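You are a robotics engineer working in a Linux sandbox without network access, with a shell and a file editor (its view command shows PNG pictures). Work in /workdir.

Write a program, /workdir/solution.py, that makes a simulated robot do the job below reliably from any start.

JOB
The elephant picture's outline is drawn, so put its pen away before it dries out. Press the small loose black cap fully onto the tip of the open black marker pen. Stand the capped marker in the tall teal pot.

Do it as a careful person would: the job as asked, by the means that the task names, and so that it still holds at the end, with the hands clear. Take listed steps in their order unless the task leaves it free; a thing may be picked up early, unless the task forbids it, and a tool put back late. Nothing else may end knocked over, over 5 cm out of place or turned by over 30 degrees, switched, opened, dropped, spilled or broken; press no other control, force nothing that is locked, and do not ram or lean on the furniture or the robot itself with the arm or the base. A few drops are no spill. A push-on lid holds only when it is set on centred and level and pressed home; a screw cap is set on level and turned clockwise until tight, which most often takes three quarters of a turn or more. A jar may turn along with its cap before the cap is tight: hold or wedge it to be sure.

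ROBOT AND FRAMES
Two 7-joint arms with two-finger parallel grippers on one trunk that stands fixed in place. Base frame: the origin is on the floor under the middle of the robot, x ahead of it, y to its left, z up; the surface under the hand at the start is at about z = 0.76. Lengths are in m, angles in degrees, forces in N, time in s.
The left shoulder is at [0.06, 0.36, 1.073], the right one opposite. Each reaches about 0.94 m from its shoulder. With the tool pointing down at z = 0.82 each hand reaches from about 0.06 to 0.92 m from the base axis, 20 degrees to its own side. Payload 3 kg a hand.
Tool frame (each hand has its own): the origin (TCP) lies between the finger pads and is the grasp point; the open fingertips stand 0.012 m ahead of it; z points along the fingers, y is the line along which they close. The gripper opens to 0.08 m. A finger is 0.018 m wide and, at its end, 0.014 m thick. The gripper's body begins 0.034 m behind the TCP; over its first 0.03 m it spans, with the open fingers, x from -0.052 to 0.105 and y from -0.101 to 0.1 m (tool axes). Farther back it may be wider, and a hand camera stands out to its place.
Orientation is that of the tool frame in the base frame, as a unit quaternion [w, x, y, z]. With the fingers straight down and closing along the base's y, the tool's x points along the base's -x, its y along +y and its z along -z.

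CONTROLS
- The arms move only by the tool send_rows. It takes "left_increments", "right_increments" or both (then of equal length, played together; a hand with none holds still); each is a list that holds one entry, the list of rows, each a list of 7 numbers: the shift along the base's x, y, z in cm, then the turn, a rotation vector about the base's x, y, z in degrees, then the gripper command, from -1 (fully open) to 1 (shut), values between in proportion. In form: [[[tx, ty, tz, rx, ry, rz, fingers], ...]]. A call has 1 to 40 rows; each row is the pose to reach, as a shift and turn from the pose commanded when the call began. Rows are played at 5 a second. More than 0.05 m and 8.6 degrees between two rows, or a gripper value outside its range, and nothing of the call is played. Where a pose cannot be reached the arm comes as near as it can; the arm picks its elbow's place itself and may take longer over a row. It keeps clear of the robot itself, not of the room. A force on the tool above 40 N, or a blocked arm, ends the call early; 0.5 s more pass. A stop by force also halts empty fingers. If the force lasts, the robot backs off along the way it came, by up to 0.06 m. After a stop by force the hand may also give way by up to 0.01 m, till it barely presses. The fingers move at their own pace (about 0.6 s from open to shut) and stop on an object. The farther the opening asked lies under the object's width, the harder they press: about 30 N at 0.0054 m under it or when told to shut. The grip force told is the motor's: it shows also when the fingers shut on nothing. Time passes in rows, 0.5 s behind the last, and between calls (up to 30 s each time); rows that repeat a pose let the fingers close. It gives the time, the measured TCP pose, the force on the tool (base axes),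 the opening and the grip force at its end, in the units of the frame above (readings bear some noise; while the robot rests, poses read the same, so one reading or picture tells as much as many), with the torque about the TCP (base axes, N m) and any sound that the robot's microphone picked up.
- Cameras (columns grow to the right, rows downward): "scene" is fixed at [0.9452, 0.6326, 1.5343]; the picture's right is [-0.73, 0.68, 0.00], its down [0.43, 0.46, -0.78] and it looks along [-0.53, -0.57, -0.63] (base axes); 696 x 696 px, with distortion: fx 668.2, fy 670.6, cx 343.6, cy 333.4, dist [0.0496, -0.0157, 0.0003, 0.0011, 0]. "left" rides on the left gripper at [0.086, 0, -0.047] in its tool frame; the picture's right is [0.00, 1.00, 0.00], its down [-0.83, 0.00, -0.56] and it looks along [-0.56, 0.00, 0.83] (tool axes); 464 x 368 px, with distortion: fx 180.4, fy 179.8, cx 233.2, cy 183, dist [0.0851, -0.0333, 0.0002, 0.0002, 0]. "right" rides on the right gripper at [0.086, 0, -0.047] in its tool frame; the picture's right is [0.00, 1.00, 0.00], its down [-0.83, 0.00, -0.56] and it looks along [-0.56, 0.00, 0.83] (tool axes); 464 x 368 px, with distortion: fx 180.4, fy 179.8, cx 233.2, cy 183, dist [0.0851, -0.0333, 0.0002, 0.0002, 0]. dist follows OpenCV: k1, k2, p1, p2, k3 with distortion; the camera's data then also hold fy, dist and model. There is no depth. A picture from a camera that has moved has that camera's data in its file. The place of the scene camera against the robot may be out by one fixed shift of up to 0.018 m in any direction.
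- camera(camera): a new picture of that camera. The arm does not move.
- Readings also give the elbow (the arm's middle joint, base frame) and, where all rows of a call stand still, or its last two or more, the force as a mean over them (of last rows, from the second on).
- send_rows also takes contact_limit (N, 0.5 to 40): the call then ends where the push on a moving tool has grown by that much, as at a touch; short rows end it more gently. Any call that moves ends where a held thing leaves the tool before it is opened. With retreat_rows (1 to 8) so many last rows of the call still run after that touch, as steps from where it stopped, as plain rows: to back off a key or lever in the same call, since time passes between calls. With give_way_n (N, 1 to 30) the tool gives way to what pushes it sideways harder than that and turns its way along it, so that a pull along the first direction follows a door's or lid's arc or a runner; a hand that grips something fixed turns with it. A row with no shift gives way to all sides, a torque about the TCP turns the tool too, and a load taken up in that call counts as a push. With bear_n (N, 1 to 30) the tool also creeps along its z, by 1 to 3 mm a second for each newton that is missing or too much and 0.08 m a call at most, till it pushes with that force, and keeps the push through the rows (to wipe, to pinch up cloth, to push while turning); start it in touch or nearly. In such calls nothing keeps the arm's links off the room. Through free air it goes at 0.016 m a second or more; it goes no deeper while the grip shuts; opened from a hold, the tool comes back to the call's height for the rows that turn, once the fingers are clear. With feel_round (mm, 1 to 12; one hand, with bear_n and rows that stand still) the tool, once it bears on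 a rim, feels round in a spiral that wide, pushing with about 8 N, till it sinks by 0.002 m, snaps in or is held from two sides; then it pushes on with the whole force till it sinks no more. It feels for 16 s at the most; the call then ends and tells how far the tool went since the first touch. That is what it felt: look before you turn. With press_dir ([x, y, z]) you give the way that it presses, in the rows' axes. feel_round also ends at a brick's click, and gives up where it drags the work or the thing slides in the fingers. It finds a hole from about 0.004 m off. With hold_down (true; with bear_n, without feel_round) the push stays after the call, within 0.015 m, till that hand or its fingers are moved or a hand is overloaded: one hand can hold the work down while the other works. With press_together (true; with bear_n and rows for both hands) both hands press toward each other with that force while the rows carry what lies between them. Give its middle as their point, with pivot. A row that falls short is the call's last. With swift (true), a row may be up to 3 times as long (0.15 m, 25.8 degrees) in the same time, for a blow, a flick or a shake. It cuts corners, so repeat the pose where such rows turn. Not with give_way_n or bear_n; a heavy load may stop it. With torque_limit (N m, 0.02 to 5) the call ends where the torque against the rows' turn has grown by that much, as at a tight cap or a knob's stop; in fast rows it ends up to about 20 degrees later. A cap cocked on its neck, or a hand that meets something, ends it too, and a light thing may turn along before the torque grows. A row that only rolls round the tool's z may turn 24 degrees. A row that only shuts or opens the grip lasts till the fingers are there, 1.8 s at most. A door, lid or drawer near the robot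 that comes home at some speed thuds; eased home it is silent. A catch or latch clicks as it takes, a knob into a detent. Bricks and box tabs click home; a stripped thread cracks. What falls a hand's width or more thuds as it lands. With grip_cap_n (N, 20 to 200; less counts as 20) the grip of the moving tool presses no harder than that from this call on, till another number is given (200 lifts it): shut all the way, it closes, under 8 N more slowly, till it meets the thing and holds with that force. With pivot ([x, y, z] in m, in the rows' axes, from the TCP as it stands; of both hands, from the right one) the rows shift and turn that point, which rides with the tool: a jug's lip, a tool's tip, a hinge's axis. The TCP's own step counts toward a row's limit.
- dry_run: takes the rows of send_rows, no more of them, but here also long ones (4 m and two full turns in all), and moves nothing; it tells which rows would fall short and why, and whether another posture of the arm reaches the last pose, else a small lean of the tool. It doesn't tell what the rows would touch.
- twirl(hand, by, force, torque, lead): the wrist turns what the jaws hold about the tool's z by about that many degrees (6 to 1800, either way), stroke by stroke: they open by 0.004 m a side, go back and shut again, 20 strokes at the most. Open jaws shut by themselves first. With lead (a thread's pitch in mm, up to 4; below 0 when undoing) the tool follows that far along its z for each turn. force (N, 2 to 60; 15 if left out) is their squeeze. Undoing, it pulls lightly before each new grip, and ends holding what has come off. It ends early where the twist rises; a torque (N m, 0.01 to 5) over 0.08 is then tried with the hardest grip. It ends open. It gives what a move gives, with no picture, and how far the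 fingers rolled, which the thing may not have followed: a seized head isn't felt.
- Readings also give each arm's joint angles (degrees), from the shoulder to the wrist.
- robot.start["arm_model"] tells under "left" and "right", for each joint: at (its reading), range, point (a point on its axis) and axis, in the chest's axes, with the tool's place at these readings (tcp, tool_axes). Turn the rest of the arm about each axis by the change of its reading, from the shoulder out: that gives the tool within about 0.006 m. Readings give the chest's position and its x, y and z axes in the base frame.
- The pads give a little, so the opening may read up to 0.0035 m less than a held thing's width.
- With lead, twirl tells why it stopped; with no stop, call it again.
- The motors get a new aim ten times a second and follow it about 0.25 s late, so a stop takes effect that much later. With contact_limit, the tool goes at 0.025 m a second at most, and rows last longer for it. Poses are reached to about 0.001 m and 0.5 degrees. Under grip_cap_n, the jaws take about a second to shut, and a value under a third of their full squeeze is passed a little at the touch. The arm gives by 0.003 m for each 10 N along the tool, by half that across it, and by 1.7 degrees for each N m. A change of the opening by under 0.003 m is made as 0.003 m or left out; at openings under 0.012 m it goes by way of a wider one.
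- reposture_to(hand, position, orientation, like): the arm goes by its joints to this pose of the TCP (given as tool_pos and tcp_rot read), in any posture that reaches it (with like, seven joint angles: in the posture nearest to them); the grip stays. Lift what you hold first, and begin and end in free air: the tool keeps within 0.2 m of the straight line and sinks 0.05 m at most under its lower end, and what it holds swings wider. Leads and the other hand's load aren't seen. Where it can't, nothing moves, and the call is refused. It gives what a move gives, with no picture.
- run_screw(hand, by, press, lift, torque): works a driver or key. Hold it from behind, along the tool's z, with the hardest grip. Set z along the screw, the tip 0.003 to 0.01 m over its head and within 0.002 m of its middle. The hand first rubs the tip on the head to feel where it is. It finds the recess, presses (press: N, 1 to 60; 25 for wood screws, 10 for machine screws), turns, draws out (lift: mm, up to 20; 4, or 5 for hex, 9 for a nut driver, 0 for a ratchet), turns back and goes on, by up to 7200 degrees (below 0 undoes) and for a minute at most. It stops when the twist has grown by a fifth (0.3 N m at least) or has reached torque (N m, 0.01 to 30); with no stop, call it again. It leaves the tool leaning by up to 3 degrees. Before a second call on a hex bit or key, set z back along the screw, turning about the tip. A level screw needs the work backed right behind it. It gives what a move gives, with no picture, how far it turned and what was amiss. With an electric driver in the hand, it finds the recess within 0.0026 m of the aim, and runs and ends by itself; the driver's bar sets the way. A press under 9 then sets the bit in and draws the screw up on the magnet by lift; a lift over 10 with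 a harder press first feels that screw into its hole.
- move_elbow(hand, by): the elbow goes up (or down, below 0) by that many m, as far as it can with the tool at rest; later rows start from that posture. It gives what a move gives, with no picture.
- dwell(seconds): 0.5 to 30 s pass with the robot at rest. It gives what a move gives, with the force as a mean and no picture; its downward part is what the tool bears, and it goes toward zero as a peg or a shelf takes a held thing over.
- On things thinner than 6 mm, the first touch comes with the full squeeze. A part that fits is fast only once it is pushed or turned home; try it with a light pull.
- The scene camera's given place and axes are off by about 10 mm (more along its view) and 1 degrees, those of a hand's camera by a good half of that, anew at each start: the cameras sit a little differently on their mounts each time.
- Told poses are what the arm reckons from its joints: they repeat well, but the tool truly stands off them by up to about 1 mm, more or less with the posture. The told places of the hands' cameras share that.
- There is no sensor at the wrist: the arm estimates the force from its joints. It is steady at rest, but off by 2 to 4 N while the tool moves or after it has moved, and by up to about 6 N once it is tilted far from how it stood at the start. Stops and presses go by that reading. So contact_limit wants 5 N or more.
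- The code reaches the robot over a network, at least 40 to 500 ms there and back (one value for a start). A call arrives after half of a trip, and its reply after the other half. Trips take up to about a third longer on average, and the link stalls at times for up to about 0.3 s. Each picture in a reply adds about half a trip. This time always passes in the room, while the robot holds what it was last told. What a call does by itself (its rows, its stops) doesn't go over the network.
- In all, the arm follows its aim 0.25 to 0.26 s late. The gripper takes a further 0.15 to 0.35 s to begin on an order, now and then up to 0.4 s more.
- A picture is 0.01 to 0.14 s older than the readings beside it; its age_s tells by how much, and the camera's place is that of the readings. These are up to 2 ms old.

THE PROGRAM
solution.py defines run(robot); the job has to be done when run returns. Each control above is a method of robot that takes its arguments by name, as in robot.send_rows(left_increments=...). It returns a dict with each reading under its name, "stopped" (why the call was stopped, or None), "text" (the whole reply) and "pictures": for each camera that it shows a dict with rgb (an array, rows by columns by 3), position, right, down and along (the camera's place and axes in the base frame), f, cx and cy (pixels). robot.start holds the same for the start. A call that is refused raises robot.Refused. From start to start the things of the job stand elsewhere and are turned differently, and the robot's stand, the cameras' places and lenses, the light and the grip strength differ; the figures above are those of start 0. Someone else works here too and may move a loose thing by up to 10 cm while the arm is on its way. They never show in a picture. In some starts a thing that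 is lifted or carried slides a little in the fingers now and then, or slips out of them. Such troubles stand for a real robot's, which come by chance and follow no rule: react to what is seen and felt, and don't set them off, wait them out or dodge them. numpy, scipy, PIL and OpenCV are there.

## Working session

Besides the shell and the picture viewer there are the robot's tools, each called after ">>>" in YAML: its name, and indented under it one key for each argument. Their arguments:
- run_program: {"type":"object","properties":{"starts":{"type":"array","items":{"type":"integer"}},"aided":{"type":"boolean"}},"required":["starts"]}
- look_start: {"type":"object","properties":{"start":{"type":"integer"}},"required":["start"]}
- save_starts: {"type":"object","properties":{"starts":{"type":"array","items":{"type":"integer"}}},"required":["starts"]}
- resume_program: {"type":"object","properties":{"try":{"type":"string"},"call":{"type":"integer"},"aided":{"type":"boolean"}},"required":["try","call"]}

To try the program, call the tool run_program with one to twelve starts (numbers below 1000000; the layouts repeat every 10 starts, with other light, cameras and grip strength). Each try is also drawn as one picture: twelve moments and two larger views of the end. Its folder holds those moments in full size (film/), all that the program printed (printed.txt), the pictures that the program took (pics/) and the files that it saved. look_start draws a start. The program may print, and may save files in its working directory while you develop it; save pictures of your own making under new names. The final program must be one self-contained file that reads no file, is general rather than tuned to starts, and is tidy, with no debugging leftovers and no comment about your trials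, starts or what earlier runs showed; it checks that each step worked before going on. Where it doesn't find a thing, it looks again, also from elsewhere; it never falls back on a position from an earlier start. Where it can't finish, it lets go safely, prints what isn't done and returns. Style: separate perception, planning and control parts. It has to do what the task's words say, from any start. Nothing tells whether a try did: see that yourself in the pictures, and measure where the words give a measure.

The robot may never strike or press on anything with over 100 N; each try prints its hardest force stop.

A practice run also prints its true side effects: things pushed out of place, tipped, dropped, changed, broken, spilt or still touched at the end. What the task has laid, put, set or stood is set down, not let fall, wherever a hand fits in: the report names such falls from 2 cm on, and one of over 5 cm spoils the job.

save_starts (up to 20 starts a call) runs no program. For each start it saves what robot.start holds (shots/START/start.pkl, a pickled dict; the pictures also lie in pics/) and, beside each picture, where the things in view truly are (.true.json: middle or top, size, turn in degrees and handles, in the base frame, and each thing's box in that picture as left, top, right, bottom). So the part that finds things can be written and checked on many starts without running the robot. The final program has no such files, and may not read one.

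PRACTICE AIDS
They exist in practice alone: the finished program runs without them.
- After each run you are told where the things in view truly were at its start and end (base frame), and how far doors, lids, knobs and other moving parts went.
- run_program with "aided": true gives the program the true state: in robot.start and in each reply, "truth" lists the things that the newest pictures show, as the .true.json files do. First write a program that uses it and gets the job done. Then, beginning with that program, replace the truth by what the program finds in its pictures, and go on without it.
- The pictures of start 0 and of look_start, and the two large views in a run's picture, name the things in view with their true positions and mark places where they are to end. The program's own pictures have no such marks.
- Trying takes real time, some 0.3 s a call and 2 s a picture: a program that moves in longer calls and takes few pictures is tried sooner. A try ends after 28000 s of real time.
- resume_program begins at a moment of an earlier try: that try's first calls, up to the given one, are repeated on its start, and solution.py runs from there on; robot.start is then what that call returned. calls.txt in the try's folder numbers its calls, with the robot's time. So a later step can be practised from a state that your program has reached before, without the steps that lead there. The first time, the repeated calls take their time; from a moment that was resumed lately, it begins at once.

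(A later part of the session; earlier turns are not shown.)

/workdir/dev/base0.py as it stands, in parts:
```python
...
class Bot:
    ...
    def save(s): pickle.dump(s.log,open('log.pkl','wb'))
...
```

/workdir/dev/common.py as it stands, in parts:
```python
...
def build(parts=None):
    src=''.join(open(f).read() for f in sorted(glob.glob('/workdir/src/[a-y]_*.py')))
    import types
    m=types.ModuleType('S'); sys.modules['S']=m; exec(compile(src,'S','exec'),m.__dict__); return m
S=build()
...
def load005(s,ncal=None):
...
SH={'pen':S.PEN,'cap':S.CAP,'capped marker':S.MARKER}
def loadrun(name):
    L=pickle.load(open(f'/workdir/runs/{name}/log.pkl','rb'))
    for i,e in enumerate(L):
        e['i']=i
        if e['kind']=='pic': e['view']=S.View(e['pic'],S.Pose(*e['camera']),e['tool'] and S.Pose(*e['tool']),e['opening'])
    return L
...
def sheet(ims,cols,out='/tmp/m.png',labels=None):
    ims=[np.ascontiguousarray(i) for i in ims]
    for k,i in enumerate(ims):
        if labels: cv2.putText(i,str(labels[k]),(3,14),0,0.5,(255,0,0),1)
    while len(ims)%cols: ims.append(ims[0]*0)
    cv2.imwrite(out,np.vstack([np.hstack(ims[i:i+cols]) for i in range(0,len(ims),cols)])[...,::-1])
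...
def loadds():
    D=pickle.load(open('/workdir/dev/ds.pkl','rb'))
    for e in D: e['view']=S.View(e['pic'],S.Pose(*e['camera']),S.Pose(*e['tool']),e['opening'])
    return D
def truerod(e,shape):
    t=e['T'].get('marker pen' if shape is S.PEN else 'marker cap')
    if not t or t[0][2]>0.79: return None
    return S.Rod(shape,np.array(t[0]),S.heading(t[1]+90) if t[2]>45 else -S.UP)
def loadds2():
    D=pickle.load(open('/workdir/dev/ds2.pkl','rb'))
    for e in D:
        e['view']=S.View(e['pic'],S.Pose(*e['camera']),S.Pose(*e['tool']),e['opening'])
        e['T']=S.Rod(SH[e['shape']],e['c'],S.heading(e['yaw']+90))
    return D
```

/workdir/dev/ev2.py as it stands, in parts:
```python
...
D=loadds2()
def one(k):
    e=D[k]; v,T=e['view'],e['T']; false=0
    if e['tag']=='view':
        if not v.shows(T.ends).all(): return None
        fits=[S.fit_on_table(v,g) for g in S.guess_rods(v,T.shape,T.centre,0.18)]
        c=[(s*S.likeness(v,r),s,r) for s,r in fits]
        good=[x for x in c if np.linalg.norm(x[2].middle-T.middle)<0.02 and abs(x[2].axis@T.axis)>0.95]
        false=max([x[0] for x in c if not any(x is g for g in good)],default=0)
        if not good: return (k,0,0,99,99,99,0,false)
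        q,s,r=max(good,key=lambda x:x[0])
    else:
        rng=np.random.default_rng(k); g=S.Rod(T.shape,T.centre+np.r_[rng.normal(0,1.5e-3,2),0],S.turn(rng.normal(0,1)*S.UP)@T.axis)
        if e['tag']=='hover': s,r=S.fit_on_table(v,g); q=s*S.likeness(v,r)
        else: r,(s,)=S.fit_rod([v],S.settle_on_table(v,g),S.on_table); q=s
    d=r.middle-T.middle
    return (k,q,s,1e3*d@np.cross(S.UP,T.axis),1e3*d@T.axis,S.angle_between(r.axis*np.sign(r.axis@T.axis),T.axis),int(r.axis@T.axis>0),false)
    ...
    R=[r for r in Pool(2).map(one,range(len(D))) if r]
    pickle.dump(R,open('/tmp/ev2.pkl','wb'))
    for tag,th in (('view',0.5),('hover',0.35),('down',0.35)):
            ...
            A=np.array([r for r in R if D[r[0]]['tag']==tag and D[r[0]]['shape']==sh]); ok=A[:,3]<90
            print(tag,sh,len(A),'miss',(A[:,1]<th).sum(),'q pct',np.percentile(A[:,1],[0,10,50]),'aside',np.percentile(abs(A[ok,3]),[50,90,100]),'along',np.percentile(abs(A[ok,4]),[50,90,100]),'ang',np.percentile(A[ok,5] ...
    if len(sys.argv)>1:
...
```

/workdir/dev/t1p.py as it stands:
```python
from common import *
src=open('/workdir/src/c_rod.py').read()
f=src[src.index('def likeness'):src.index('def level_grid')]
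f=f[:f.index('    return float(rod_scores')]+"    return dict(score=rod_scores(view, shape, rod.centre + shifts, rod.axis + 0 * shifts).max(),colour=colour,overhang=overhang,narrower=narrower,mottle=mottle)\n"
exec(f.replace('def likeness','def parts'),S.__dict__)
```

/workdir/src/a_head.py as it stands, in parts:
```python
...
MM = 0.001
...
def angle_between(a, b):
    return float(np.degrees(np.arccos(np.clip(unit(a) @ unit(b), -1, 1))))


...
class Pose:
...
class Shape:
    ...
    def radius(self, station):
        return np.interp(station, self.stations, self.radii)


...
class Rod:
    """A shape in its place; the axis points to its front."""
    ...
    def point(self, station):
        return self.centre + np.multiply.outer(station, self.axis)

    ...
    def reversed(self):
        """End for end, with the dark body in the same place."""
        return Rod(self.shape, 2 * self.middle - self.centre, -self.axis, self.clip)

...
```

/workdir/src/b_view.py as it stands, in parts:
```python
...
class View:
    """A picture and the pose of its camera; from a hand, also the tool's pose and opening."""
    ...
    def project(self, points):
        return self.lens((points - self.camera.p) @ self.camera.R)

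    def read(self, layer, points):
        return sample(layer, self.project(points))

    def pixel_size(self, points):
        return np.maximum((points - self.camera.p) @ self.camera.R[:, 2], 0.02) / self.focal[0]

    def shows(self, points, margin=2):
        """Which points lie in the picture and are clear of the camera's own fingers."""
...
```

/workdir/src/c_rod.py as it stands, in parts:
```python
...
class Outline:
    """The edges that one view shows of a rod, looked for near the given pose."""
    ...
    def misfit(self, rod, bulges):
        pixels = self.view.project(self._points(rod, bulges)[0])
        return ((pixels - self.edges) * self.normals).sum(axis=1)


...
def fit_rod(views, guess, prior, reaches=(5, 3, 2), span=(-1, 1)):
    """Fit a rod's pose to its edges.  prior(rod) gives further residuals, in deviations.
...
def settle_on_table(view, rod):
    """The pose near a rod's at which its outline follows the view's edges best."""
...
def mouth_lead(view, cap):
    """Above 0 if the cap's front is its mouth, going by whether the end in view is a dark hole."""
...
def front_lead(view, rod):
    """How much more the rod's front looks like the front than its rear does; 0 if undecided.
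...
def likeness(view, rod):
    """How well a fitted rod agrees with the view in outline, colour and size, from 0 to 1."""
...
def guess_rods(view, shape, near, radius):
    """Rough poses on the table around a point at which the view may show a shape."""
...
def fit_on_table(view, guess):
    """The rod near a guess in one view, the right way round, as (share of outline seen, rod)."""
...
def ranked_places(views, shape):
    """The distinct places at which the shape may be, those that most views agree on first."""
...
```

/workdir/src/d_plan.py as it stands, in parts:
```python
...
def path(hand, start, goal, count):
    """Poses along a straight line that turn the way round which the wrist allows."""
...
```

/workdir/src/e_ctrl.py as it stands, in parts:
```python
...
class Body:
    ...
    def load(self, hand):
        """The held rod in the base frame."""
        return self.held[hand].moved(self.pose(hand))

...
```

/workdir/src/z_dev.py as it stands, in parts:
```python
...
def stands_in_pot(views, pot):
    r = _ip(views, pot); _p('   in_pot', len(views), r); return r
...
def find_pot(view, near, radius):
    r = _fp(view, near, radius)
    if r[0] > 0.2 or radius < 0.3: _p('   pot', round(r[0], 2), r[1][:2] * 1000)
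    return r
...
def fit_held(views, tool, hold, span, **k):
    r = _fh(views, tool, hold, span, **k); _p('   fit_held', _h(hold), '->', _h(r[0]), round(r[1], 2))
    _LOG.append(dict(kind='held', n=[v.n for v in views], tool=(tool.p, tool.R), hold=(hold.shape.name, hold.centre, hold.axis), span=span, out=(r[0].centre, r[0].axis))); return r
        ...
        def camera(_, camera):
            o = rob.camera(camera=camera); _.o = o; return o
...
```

View /tmp/m.png

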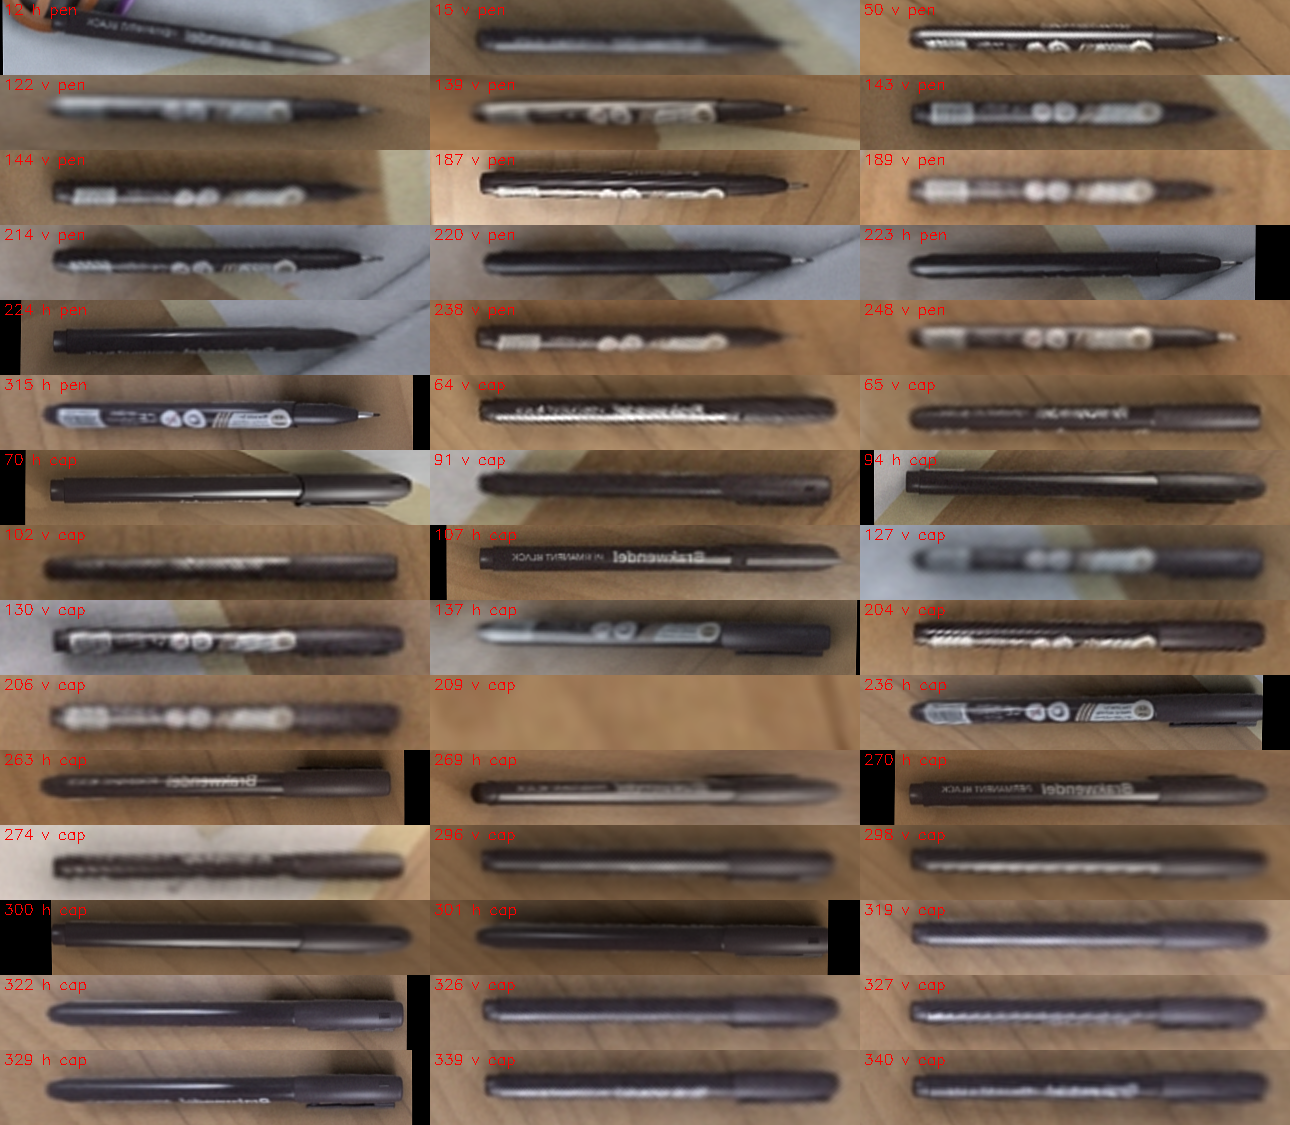

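```bash
cd /workdir; cp -r src src_036; cd dev; python3 - <<'EOF'
s=open('common.py').read()
s=s.replace("    import types\n","    import types,os\n    for pair in filter(None,os.environ.get('SUB','').split(';;')):\n        a,b=pair.split('=>'); assert a in src,a; src=src.replace(a,b)\n")
s=s.replace("    D=pickle.load(open('/workdir/dev/ds2.pkl','rb'))\n","    D=pickle.load(open('/workdir/dev/ds2.pkl','rb'))\n    for k in (10,11,12,13,209,210,211,212): D[k]['tag']='bad'\n")
open('common.py','w').write(s)
s=open('ev2.py').read()
s=s.replace("    if e['tag']=='view':\n","    if e['tag']=='bad': return None\n    if e['tag']=='view':\n")
s=s.replace("'false max',A[:,7].max().round(2))","'false',np.sort(A[:,7])[-5:])")
open('ev2.py','w').write(s)
EOF
export OMP_NUM_THREADS=1 OPENBLAS_NUM_THREADS=1
for w in 1.2 2.2 3.5; do echo W $w; SUB="+ 1.2 * np.maximum(rgb=>+ $w * np.maximum(rgb" python3 ev2.py; done
```

```text
W 1.2
view pen 117 miss 11 q pct [0.11 0.51 0.77] aside [0.82 2.67 3.57] along [0.8  1.65 3.93] ang [0.98 3.24] flipped 3 false [0.35 0.46 0.51 0.59 0.85]
view capped marker 90 miss 14 q pct [0.12 0.25 0.82] aside [ 0.9   2.46 10.87] along [0.7  1.75 2.84] ang [1.53 8.78] flipped 11 false [0.22 0.23 0.24 0.26 0.3 ]
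hover pen 39 miss 0 q pct [0.43 0.56 0.78] aside [0.65 1.59 2.29] along [0.67 1.9  3.01] ang [0.84 1.42] flipped 3 false [0. 0. 0. 0. 0.]
hover capped marker 33 miss 4 q pct [0.14 0.3  0.71] aside [0.77 2.22 5.97] along [1.03 3.06 4.53] ang [0.9  1.62] flipped 11 false [0. 0. 0. 0. 0.]
down pen 35 miss 0 q pct [0.45 0.74 0.81] aside [0.73 1.99 4.95] along [0.57 1.63 2.82] ang [1.25 4.01] flipped 0 false [0. 0. 0. 0. 0.]
down capped marker 23 miss 0 q pct [0.48 0.7  0.91] aside [0.71 1.73 2.2 ] along [1.69 5.06 8.11] ang [1.32 3.22] flipped 0 false [0. 0. 0. 0. 0.]
W 2.2
view pen 117 miss 1 q pct [0.35 0.69 0.83] aside [0.72 1.88 2.91] along [0.64 1.59 2.13] ang [0.81 2.41] flipped 1 false [0.33 0.45 0.48 0.52 0.57]
view capped marker 90 miss 5 q pct [0.15 0.69 0.86] aside [0.8  1.86 4.61] along [0.62 1.74 2.84] ang [0.92 4.97] flipped 6 false [0.26 0.32 0.33 0.49 0.51]
hover pen 39 miss 0 q pct [0.61 0.74 0.82] aside [0.65 1.59 2.17] along [0.69 1.89 3.42] ang [0.83 1.32] flipped 2 false [0. 0. 0. 0. 0.]
hover capped marker 33 miss 2 q pct [0.22 0.46 0.77] aside [0.69 1.85 2.29] along [1.03 3.77 5.91] ang [0.84 1.22] flipped 6 false [0. 0. 0. 0. 0.]
down pen 35 miss 0 q pct [0.48 0.76 0.83] aside [0.64 1.77 3.67] along [0.59 1.63 2.82] ang [1.02 2.95] flipped 0 false [0. 0. 0. 0. 0.]
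down capped marker 23 miss 0 q pct [0.63 0.79 0.95] aside [0.71 1.74 2.18] along [1.86 5.13 7.49] ang [0.95 1.39] flipped 0 false [0. 0. 0. 0. 0.]
W 3.5
view pen 117 miss 1 q pct [0.45 0.77 0.88] aside [0.7  1.86 3.3 ] along [0.67 1.58 2.15] ang [0.78 2.35] flipped 1 false [0.46 0.5  0.55 0.55 0.57]
view capped marker 90 miss 2 q pct [0.43 0.69 0.91] aside [0.83 1.88 3.48] along [0.63 1.71 2.84] ang [0.91 2.28] flipped 7 false [0.32 0.33 0.33 0.42 0.53]
hover pen 39 miss 0 q pct [0.7  0.76 0.85] aside [0.62 1.58 1.95] along [0.67 1.61 2.97] ang [0.81 1.14] flipped 1 false [0. 0. 0. 0. 0.]
hover capped marker 33 miss 1 q pct [0.31 0.49 0.75] aside [0.66 1.81 2.23] along [1.06 4.38 6.17] ang [0.74 1.3 ] flipped 6 false [0. 0. 0. 0. 0.]
down pen 35 miss 0 q pct [0.74 0.77 0.87] aside [0.6  1.66 1.85] along [0.6  1.57 2.83] ang [0.87 1.2 ] flipped 0 false [0. 0. 0. 0. 0.]
down capped marker 23 miss 0 q pct [0.66 0.78 0.96] aside [0.72 1.75 2.16] along [1.97 5.05 7.09] ang [0.97 1.41] flipped 0 false [0. 0. 0. 0. 0.]
```

```bash
cd /workdir/dev; python3 - <<'EOF'
import pickle
M=pickle.load(open('mouth.pkl','rb')); print(type(M),len(M)); e=M[0]; print(type(e), e.keys() if hasattr(e,'keys') else [type(x) for x in e])
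EOF
grep -l "mouth.pkl" *.py; grep -l "loadds()" *.py; for f in $(grep -l "mouth.pkl" *.py | tail -2); do echo "## $f"; cat $f | head -30; done; f=$(grep -l "loadds()" t*.py | sort -V | tail -1); echo "## $f"; cat $f
```

```text
<class 'list'> 63
<class 'tuple'> [<class 'int'>, <class 'int'>, <class 'tuple'>, <class 'dict'>, <class 'tuple'>, <class 'tuple'>, <class 'float'>, <class 'numpy.ndarray'>, <class 'numpy.ndarray'>, <class 'numpy.float64'>]
t25.py
t26.py
t27.py
common.py
t18.py
t20.py
t21.py
t23.py
## t26.py
from common import *
import pickle
MM=1e-3
items=pickle.load(open('mouth.pkl','rb'))
mouth={2,3,7,8,10,11,16,17,21,22,34,35,38,39,51,52,54,55,58,59,60}
L=loadrun('008_start4')
def meas(v,rod):
    if rod.axis@(v.camera.p-rod.centre)<0: rod=rod.reversed()
    sight=S.unit(v.camera.p-rod.centre)
    ac=S.unit(np.cross(rod.axis,sight)); up=np.cross(ac,rod.axis)
    disc=np.array([a*ac+b*up for a in np.arange(-3,3.1,1) for b in np.arange(-3,3.1,1) if np.hypot(a,b)<3.2])*MM
    out=[]
    face=[np.percentile(v.read(v.grey,rod.point(st*MM)+disc),25) for st in (20,21,22)]
    ang=np.radians(np.arange(-40,41,10))[:,None]
    ring=5.3*MM*(np.cos(ang)*up+np.sin(ang)*ac)
    body=np.percentile(v.read(v.grey,rod.point(np.arange(10,18)*MM)[:,None]+ring),30)
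    return min(face),body
R={}
for k,(s,i,tag,pic,cam,tool,op,c,a,q) in enumerate(items):
    v=S.View(pic,S.Pose(*cam),S.Pose(*tool),op); v.grey=cv2.GaussianBlur(pic['rgb'].astype(np.float32).mean(2),(0,0),0.6)
    f,b=meas(v,S.Rod(S.CAP,c,a)); t="H" if tag=="held" else "b" if tag[1]<0.03 else "h"
    R.setdefault((t,k in mouth),[]).append((k,round(float((f+3)/(b+3)),2)))
for k in sorted(R): print(k,sorted(R[k],key=lambda x:x[1]))
for i in range(38,50):
    e=L[i]
    if e['kind']!='pic': continue
    t=[x for x in tr(e,'marker cap') if x[0][1]<0.3]
    if not t: continue
    t=t[0]; v=e['view']; v.grey=cv2.GaussianBlur(e['pic']['rgb'].astype(np.float32).mean(2),(0,0),0.6)
    rod,(q,)=S.fit_rod([v],S.Rod(S.CAP,np.array(t[0]),S.heading(t[1]+90)),S.on_table)
## t27.py
from common import *
import pickle
items=pickle.load(open('mouth.pkl','rb'))
mouth={2,3,7,8,10,11,16,17,21,22,34,35,38,39,51,52,54,55,58,59,60}
R={}
for k,(s,i,tag,pic,cam,tool,op,c,a,q) in enumerate(items):
    v=S.View(pic,S.Pose(*cam),S.Pose(*tool),op); t="H" if tag=="held" else "b" if tag[1]<0.03 else "h"
    R.setdefault((t,k in mouth),[]).append(round(S.mouth_lead(v,S.Rod(S.CAP,c,a)),2))
for k in sorted(R): print(k,sorted(R[k]))
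R={}
for d in sorted(glob.glob('../runs/00[8-9]*')+glob.glob('../runs/010*')):
    L=loadrun(d.split('/')[-1])
    for e in L:
        if e['kind']!='pic' or e['cam']!='left' or not e['tool']: continue
        t=[x for x in tr(e,'marker cap') if x[0][1]<0.3 and x[2]<5 and x[0][2]<0.785]
        who=[w for w in e['who'] if w in('inspect','hover','pick')]
        if not t or not who or np.linalg.norm(np.array(t[0][0])-e['tool'][0])>0.2: continue
        v=e['view']; rod=S.settle_on_table(v,S.Rod(S.CAP,np.array(t[0][0]),-S.UP)); rod,(q,)=S.fit_rod([v],rod,S.on_table)
        if q>0.5: R.setdefault(who[-1],[]).append(round(S.mouth_lead(v,rod),2))
for k in R: print(k,sorted(R[k]))
## t23.py
from common import *
from multiprocessing import Pool
D=loadds()
def work(s):
    E=[e for e in D if e['run']==f'5_{s}']; out=[f'{s}']
    V=[e['view'] for e in E[:4]]
    for shape in (S.PEN,S.CAP):
        T=truerod(E[3],shape); t=time.time(); P=S.ranked_places(V,shape)
        out.append(f"{shape.name} {[int(np.linalg.norm(p-T.centre)*1000) for p in P]} {time.time()-t:.1f}s")
        H=[e['view'] for e in (E[4:6] if shape is S.PEN else E[6:8])]
        r=S.confirm_rod(H,S.find_rods(H[-1],shape,T.centre,0.18)); out.append(r and f"{np.linalg.norm(r.centre-T.centre)*1000:.0f},{S.angle_between(r.axis,T.axis):.0f}"+('' if r.clip is None else f' clip {S.azimuth_of(r.clip)%180:.0f}'))
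    return out
with Pool(2) as p:
    for o in p.map(work,range(12)): print(*o)
```

```bash
cd /workdir/dev; cat > reg.py <<'EOF'
# regression of the perception on logged views: reg.py [parts]
from common import *
from multiprocessing import Pool
import os
def P(a,q=(0,10,50,90,100)): return np.percentile(a,q) if len(a) else None
def calib(s):
    L,c,st=load005(s,('survey',)); out=[(c[h].q,(c[h].mount.p-c[h].told_mount.p)*1e3) for h in S.HANDS]
    V=[c[h].first for h in S.HANDS]+[e['view'] for e in L if e['tag']=='survey' and e['cam']!='scene']
    res=[]
    e=[e for e in D if e['run']==f'5_{s}'][3]
    for shape in (S.PEN,S.CAP):
        T=truerod(e,shape); res.append([int(np.linalg.norm(p-T.centre)*1000) for p in S.ranked_places(V,shape)])
    return out,res
def capview(k):
    e=D[k]; v=e['view']; T=truerod(e,S.CAP)
    if T is None or not v.shows(T.ends).all() or np.linalg.norm(T.centre-v.camera.p)>0.3: return None
    c=[(s*S.likeness(v,r),r) for s,r in [S.fit_on_table(v,g) for g in S.guess_rods(v,S.CAP,T.centre,0.18)]]
    good=[q for q,r in c if np.linalg.norm(r.centre-T.centre)<0.008 and r.upright==T.upright]
    bad=[q for q,r in c if np.linalg.norm(r.centre-T.centre)>0.04]
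    return k,max(good,default=0),max(bad,default=0)
def held(run):
    L=loadrun(run); out=[]
    for e in L:
        if e['kind']!='held': continue
        hold=S.Rod(SH[e['hold'][0]],*e['hold'][1:]); V=[L[n]['view'] for n in e['n']]
        if e['span'][0]==0: continue
        r,share=S.fit_held(V,S.Pose(*e['tool']),hold,e['span'],**({'play':1e-3} if len(V)==1 else {}))
        st=hold.shape.stations[0] if len(V)==1 else hold.shape.front
        out.append((run,e['i'],'hang' if len(V)==1 else hold.shape.name,share,r.point(st),r.axis))
    pots=[]; V=[]
    for e in L:
        if e['kind']=='pic' and 'check_marker' in e['who']:
            V.append(e['view'])
            if len(V)==2:
                sc,pot=S.find_pot(V[-1],V[-1].tool.p,0.2); pots.append((run,e['i'],bool(S.stands_in_pot(V,pot))))
        elif e['kind']=='pic': V=[]
    return out,pots
D=loadds(); parts=sys.argv[1] if len(sys.argv)>1 else 'cvmh'
ref=pickle.load(open('ref.pkl','rb')) if os.path.exists('ref.pkl') else {}; new={}
with Pool(2) as p:
    if 'c' in parts:
        R=new['c']=p.map(calib,range(12)); R0=ref.get('c',R)
        print('calib q',P([c[0] for r in R for c in r[0]]),'mount diff',P([np.linalg.norm(c[1]-c0[1]) for r,r0 in zip(R,R0) for c,c0 in zip(r[0],r0[0])]))
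        print(' pen places',[r[1][0] for r in R]); print(' cap places',[r[1][1] for r in R])
    if 'v' in parts:
        R=np.array([r for r in p.map(capview,range(len(D))) if r]); print('cap views',len(R),'q',P(R[:,1]),'low',R[R[:,1]<0.45,0].astype(int),'false',np.sort(R[:,2])[-8:])
    if 'm' in parts:
        items=pickle.load(open('mouth.pkl','rb')); mouth={2,3,7,8,10,11,16,17,21,22,34,35,38,39,51,52,54,55,58,59,60}; R={}
        for k,(s,i,tag,pic,cam,tool,op,c,a,q) in enumerate(items):
            v=S.View(pic,S.Pose(*cam),S.Pose(*tool),op); a=a*np.sign(a@(v.camera.p-c))
            R.setdefault(("H" if tag=="held" else "b" if tag[1]<0.03 else "h",k in mouth),[]).append(S.mouth_lead(v,S.Rod(S.CAP,c,a)))
        print('mouth',{k:(round(min(R[k]),2),round(max(R[k]),2)) for k in sorted(R)})
    if 'h' in parts:
        runs=[r.split('/')[-1] for pat in ('036*','043*','020*','045*') for r in sorted(glob.glob('../runs/'+pat))]
        R=p.map(held,runs); H=new['h']=[x for r in R for x in r[0]]; H0=ref.get('h',H)
        for n in ('pen','cap','capped marker','hang'):
            A=[(a[3],np.linalg.norm(np.cross(a[4]-b[4],b[5]))*1e3,abs((a[4]-b[4])@b[5])*1e3,S.angle_between(a[5],b[5])) for a,b in zip(H,H0) if a[2]==n]; A=np.array(A)
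            print('held',n,len(A),'share',P(A[:,0],(0,10,50)),'side',P(A[:,1],(50,90,100)),'along',P(A[:,2],(50,90,100)),'ang',P(A[:,3],(50,90,100)))
        print('in pot: true',sum(x[2] for r in R for x in r[1]),'false',[x[:2] for r in R for x in r[1] if not x[2]])
if not ref: pickle.dump(new,open('ref.pkl','wb'))
pickle.dump(new,open('/tmp/reg.pkl','wb'))
EOF
export OMP_NUM_THREADS=1 OPENBLAS_NUM_THREADS=1
time python3 reg.py
```

```text
calib q [0.62 0.86 0.98 1.   1.  ] mount diff [0. 0. 0. 0. 0.]
 pen places [[2], [2], [4], [2], [3], [3], [3], [6], [5], [2], [3], [4, 166]]
 cap places [[1, 221, 587, 573], [1, 222, 212, 441], [2, 581, 216, 256], [1, 542], [3, 570], [1, 582, 215], [4, 217, 217, 573, 174], [3, 584], [2, 210, 219, 542], [2], [0, 580, 220, 539], [2, 542, 448, 209]]
cap views 47 q [0. 0. 1. 1. 1.] low [113 120 149 154 155 158 159 160] false [0.13 0.14 0.16 0.17 0.18 0.36 0.47 0.51]
mouth {('H', False): (-1.04, -0.73), ('H', True): (0.66, 0.66), ('b', False): (-0.72, -0.26), ('b', True): (0.81, 1.53), ('h', False): (-0.65, -0.27), ('h', True): (0.23, 1.6)}
held pen 34 share [0.71 0.75 0.88] side [0. 0. 0.] along [0. 0. 0.] ang [0. 0. 0.]
held cap 34 share [0.48 0.61 0.81] side [0. 0. 0.] along [0. 0. 0.] ang [0. 0. 0.]
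held capped marker 8 share [0.67 0.69 0.82] side [0. 0. 0.] along [0. 0. 0.] ang [0. 0. 0.]
held hang 29 share [0.96 0.99 1.  ] side [0. 0. 0.] along [0. 0. 0.] ang [0. 0. 0.]
in pot: true 24 false [('043_start912042', 25), ('043_start912047', 20), ('020_start125', 23)]
real	1m17.031s
user	2m20.838s
sys	0m3.467s
```

```bash
cd /workdir/dev; export OMP_NUM_THREADS=1 OPENBLAS_NUM_THREADS=1
SUB="+ 1.2 * np.maximum(rgb=>+ 3.0 * np.maximum(rgb" python3 reg.py;  echo; SUB="+ 1.2 * np.maximum(rgb[..., 0] - rgb=>+ 4.0 * np.maximum(rgb[..., 0] - 1.15 * rgb" python3 reg.py
```

```text
calib q [0.64 0.83 0.98 1.   1.  ] mount diff [0.   0.01 0.02 0.03 0.05]
 pen places [[2], [2, 591], [4], [2], [3], [3], [3], [6], [5], [2, 177], [2, 599], [4, 166]]
 cap places [[1, 221, 588], [1, 222, 220, 493], [2, 223, 570], [1, 573], [3, 308, 570], [1, 582, 310, 214], [3, 216, 218, 572], [3, 586, 389], [2, 574, 218, 210], [2], [0, 221, 581], [2, 575, 218]]
cap views 47 q [0. 0. 1. 1. 1.] low [113 149 154 155 158 159 160] false [0.21 0.28 0.33 0.39 0.51 0.54 0.54 0.69]
mouth {('H', False): (-1.12, -0.68), ('H', True): (0.43, 0.43), ('b', False): (-0.83, -0.32), ('b', True): (0.81, 1.64), ('h', False): (-0.75, -0.27), ('h', True): (0.19, 1.48)}
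held pen 34 share [0.57 0.74 0.87] side [0.1  0.23 0.31] along [0.01 0.06 1.14] ang [0.12 0.29 0.36]
held cap 34 share [0.48 0.62 0.8 ] side [0.04 0.21 2.31] along [0.01 0.22 2.64] ang [0.1  0.54 4.73]
held capped marker 8 share [0.67 0.7  0.83] side [0.03 0.3  0.54] along [ 0.05  3.87 10.42] ang [0.04 0.39 0.95]
held hang 29 share [0.96 0.98 1.  ] side [0.13 0.26 0.31] along [0.02 0.07 0.11] ang [0.08 0.16 0.31]
in pot: true 24 false [('043_start912042', 25), ('043_start912047', 20), ('020_start125', 23)]

calib q [0.62 0.82 0.97 1.   1.  ] mount diff [0.   0.01 0.02 0.08 0.11]
 pen places [[2, 592], [2, 592], [4], [2, 163, 177], [3], [3], [3, 176], [6], [5, 601], [2, 175], [3], [4, 594, 185]]
 cap places [[1, 218, 593, 216, 542, 431], [2, 220, 224], [2, 222, 256], [1], [3, 304], [1, 310, 591, 185, 253], [3, 218, 217], [3, 599], [2, 220, 543, 210], [1, 155], [0, 220], [2, 575, 214]]
cap views 47 q [0. 0. 1. 1. 1.] low [113 149 155 158 159 160] false [0.18 0.23 0.24 0.36 0.38 0.48 0.49 0.56]
mouth {('H', False): (-1.19, -0.76), ('H', True): (0.06, 0.06), ('b', False): (-0.92, -0.29), ('b', True): (0.61, 1.41), ('h', False): (-0.85, -0.27), ('h', True): (-0.1, 1.48)}
held pen 34 share [0.36 0.72 0.84] side [0.23 0.62 5.12] along [0.01 0.08 4.37] ang [0.3  0.78 1.58]
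held cap 34 share [0.33 0.67 0.81] side [0.11 0.75 2.61] along [0.03 1.56 2.67] ang [0.22 0.88 3.87]
held capped marker 8 share [0.68 0.71 0.82] side [0.11 0.41 0.64] along [0.09 0.71 1.86] ang [0.13 0.36 0.57]
held hang 29 share [0.96 0.97 1.  ] side [0.26 0.7  1.69] along [0.06 0.14 0.25] ang [0.14 0.32 1.16]
in pot: true 24 false [('043_start912042', 25), ('043_start912047', 20), ('020_start125', 23)]
```

```bash
cd /workdir/dev; export OMP_NUM_THREADS=1 OPENBLAS_NUM_THREADS=1
cat > t2.py <<'EOF'
from common import *
import t1p
D=loadds2(); R=pickle.load(open('/tmp/ev2.pkl','rb'))
ks=[r[0] for r in sorted(R,key=lambda r:-r[7])[:8]]+[280]; ims=[]
for k in ks:
    e=D[k]; v,T=e['view'],e['T']; im=e['pic']['rgb'].copy()
    for g in S.guess_rods(v,T.shape,T.centre,0.18):
        s,r=S.fit_on_table(v,g); q=s*S.likeness(v,r)
        if q>0.3:
            a,b=v.project(r.ends).astype(int); cv2.circle(im,tuple(a.tolist()),4,(0,255,0),1); cv2.circle(im,tuple(b.tolist()),4,(255,0,255),1); cv2.putText(im,f'{q:.2f}',tuple((b+8).tolist()),0,0.45,(0,0,255),1)
            if np.linalg.norm(r.middle-T.middle)>0.02: print(k,e['shape'],r.upright,round(s,2),{k:round(float(x),2) for k,x in S.parts(v,r).items()})
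    ims.append(im)
sheet(ims,3,labels=ks)
EOF
export SUB="+ 1.2 * np.maximum(rgb=>+ 3.5 * np.maximum(rgb"; python3 t2.py
```

```text
51 pen False 0.67 {'score': 0.86, 'colour': 0.0, 'overhang': -0.03, 'narrower': -3.22, 'mottle': 0.17}
182 pen False 0.64 {'score': 0.86, 'colour': 0.03, 'overhang': -0.02, 'narrower': -3.21, 'mottle': 0.1}
243 pen False 0.79 {'score': 0.7, 'colour': -0.02, 'overhang': 0.0, 'narrower': -2.66, 'mottle': 1.22}
298 capped marker True 0.53 {'score': 1.0, 'colour': 0.03, 'overhang': -0.37, 'narrower': -0.31, 'mottle': 0.32}
280 pen False 0.88 {'score': 0.57, 'colour': -0.0, 'overhang': -0.08, 'narrower': -2.35, 'mottle': 0.76}
181 pen False 0.54 {'score': 0.85, 'colour': -0.01, 'overhang': 0.03, 'narrower': -3.57, 'mottle': 0.16}
320 capped marker True 0.58 {'score': 0.8, 'colour': 0.16, 'overhang': -0.4, 'narrower': 0.05, 'mottle': 0.5}
320 capped marker True 0.51 {'score': 0.81, 'colour': 0.15, 'overhang': -0.26, 'narrower': -0.13, 'mottle': 0.37}
93 capped marker False 0.98 {'score': 0.76, 'colour': 0.35, 'overhang': 0.13, 'narrower': 1.91, 'mottle': 0.12}
280 pen False 0.88 {'score': 0.57, 'colour': -0.0, 'overhang': -0.08, 'narrower': -2.35, 'mottle': 0.76}
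```

View /tmp/m.png

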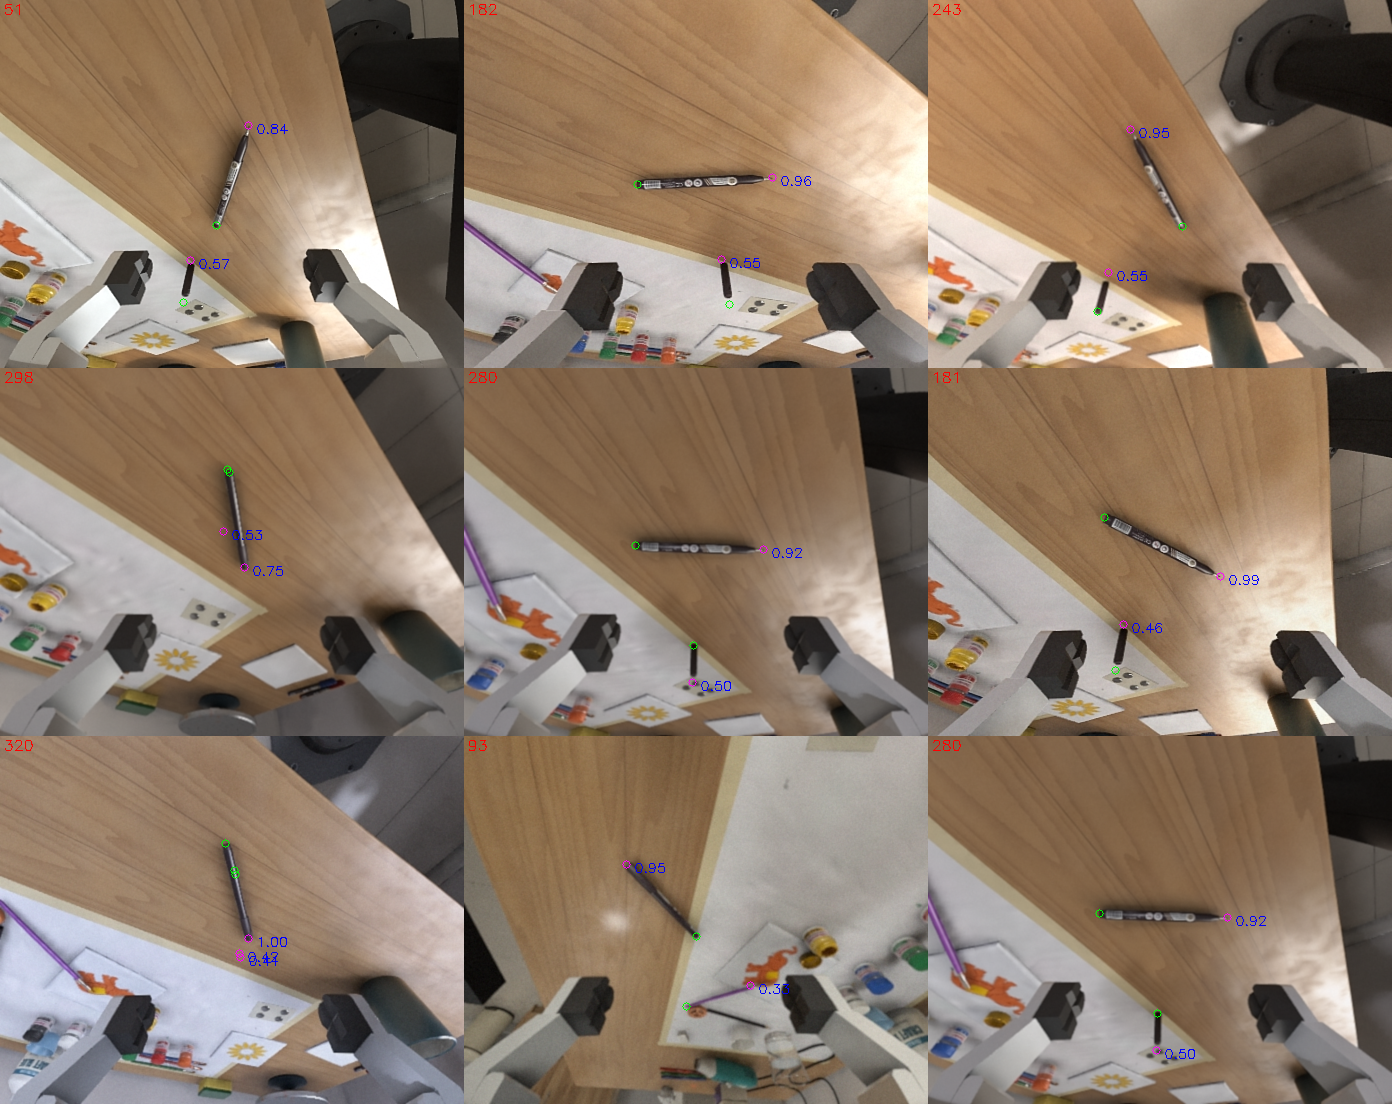

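```bash
cd /workdir/dev; export OMP_NUM_THREADS=1 OPENBLAS_NUM_THREADS=1
cat > t3.py <<'EOF'
from common import *
import t1p
from multiprocessing import Pool
D=loadds2(); MM=1e-3
def widths(v,rod,reach=2.5):
    sh=rod.shape; px=float(v.pixel_size(rod.centre))
    o=S.Outline(v,rod,np.zeros(2),1+2*MM/px,(-1,1)); n=len(o.stations)
    pix=v.pixel_size(rod.point(o.stations))
    w=2*sh.radius(o.stations)-o.misfit(rod,np.zeros(2))[:2*n].reshape(2,-1).sum(0)*pix
    return o.stations,w,o.found[:2*n].reshape(2,-1).all(0)
def taper(v,rod):
    sh=rod.shape; s,w,ok=widths(v,rod); mid=sh.stations[0]+sh.stations[-1]
    d=sh.radius(s)-sh.radius(mid-s)
    if ok.sum()<8: return 0
    w=np.clip(w-np.median(w[ok]),-3*MM,3*MM)
    front=ok&(s>sh.plain[0]); rear=ok&(mid-s>sh.plain[0])
    if front.sum()<3 or rear.sum()<3: return 0
    return (np.mean(w[front])-np.mean(w[rear]))/MM*(-1 if sh is S.PEN else 1)
def one(k):
    e=D[k]; v,T=e['view'],e['T']
    if e['tag'] not in('view','hover') or (e['tag']=='view' and not v.shows(T.ends).all()): return None
    a=S.settle_on_table(v,T); b=S.settle_on_table(v,a.reversed()); out=[k,T.shape is S.PEN,e['tag']=='hover']
    for g in (a,b):
        r,(s,)=S.fit_rod([v],g,S.on_table,(3,2)); out+=[s,S.front_lead(v,r),taper(v,r)]
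    r,_=S.fit_rod([v],a,S.on_table,(3,2)); p=S.parts(v,r)
    return out+[p['narrower'],p['overhang'],p['mottle'],p['score']]
R=np.array([r for r in Pool(2).map(one,range(len(D))) if r],float); np.save('/tmp/dir.npy',R)
for pen in (1,0):
  for h in (0,1):
    A=R[(R[:,1]==pen)&(R[:,2]==h)]; ds,dl,dt=(A[:,3:6]-A[:,6:9]).T
    print('pen' if pen else 'marker','hover' if h else 'view',len(A))
    for n,x in (('share',ds),('lead',dl),('taper',dt),('t+l',dt+dl),('t+.5l',dt+.5*dl)): print('   ',n,(x<=0).sum(),np.sort(x)[:6],np.median(x).round(2))
    print('   narrower',np.percentile(A[:,9],[0,5,50,95,100]),'overhang',np.percentile(A[:,10],[50,95,100]),'mottle',np.percentile(A[:,11],[50,95,100]),'score',np.percentile(A[:,12],[0,5,50]))
EOF
export SUB="+ 1.2 * np.maximum(rgb=>+ 3.5 * np.maximum(rgb"; python3 t3.py
```

```text
pen view 117
    share 5 [-0.02 -0.02 -0.01  0.    0.    0.01] 0.1
    lead 1 [-0.18  0.07  0.24  0.38  0.4   0.41] 0.81
    taper 2 [-0.48 -0.38  0.73  0.84  1.52  1.53] 3.99
    t+l 1 [-0.06  0.59  1.37  1.4   1.58  2.27] 4.85
    t+.5l 1 [-0.27  0.1   1.05  1.12  1.55  2.06] 4.4
   narrower [-4.36 -3.28 -1.58 -0.52  2.01] overhang [0.1  0.2  0.24] mottle [0.24 0.57 0.77] score [0.87 0.93 1.  ]
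pen hover 39
    share 0 [0.03 0.07 0.07 0.1  0.11 0.12] 0.16
    lead 1 [-0.55  0.18  0.2   0.23  0.27  0.28] 0.65
    taper 0 [2.41 2.47 2.81 2.84 2.88 3.  ] 3.45
    t+l 0 [2.61 3.04 3.12 3.13 3.23 3.28] 4.04
    t+.5l 0 [2.77 2.8  2.89 2.94 3.02 3.18] 3.7
   narrower [-3.54 -3.1  -1.16 -0.37 -0.35] overhang [0.08 0.2  0.4 ] mottle [0.23 0.54 0.85] score [0.87 0.91 1.  ]
marker view 90
    share 11 [-0.09 -0.09 -0.01 -0.01 -0.01  0.  ] 0.11
    lead 16 [-0.95 -0.91 -0.48 -0.44 -0.39 -0.29] 0.18
    taper 2 [-0.9  -0.07  0.18  0.53  0.79  0.97] 3.54
    t+l 1 [-0.71  0.26  0.55  0.82  1.2   1.23] 3.67
    t+.5l 1 [-0.81  0.22  0.24  0.68  1.08  1.13] 3.61
   narrower [-4.16 -3.37 -1.77 -0.66  1.25] overhang [0.02 0.07 0.1 ] mottle [0.19 0.33 0.36] score [0.63 0.78 1.  ]
marker hover 33
    share 1 [-0.06  0.    0.03  0.03  0.03  0.04] 0.15
    lead 17 [-0.92 -0.82 -0.6  -0.52 -0.42 -0.41] 0.0
    taper 0 [1.06 1.81 1.96 2.16 2.4  2.62] 4.03
    t+l 0 [1.54 2.37 2.4  2.6  2.68 2.74] 4.16
    t+.5l 0 [1.67 2.04 2.35 2.38 2.55 2.68] 4.0
   narrower [-3.87 -3.75 -0.93 -0.45 -0.28] overhang [0.   0.14 0.26] mottle [0.21 0.36 0.49] score [0.31 0.46 0.93]
```

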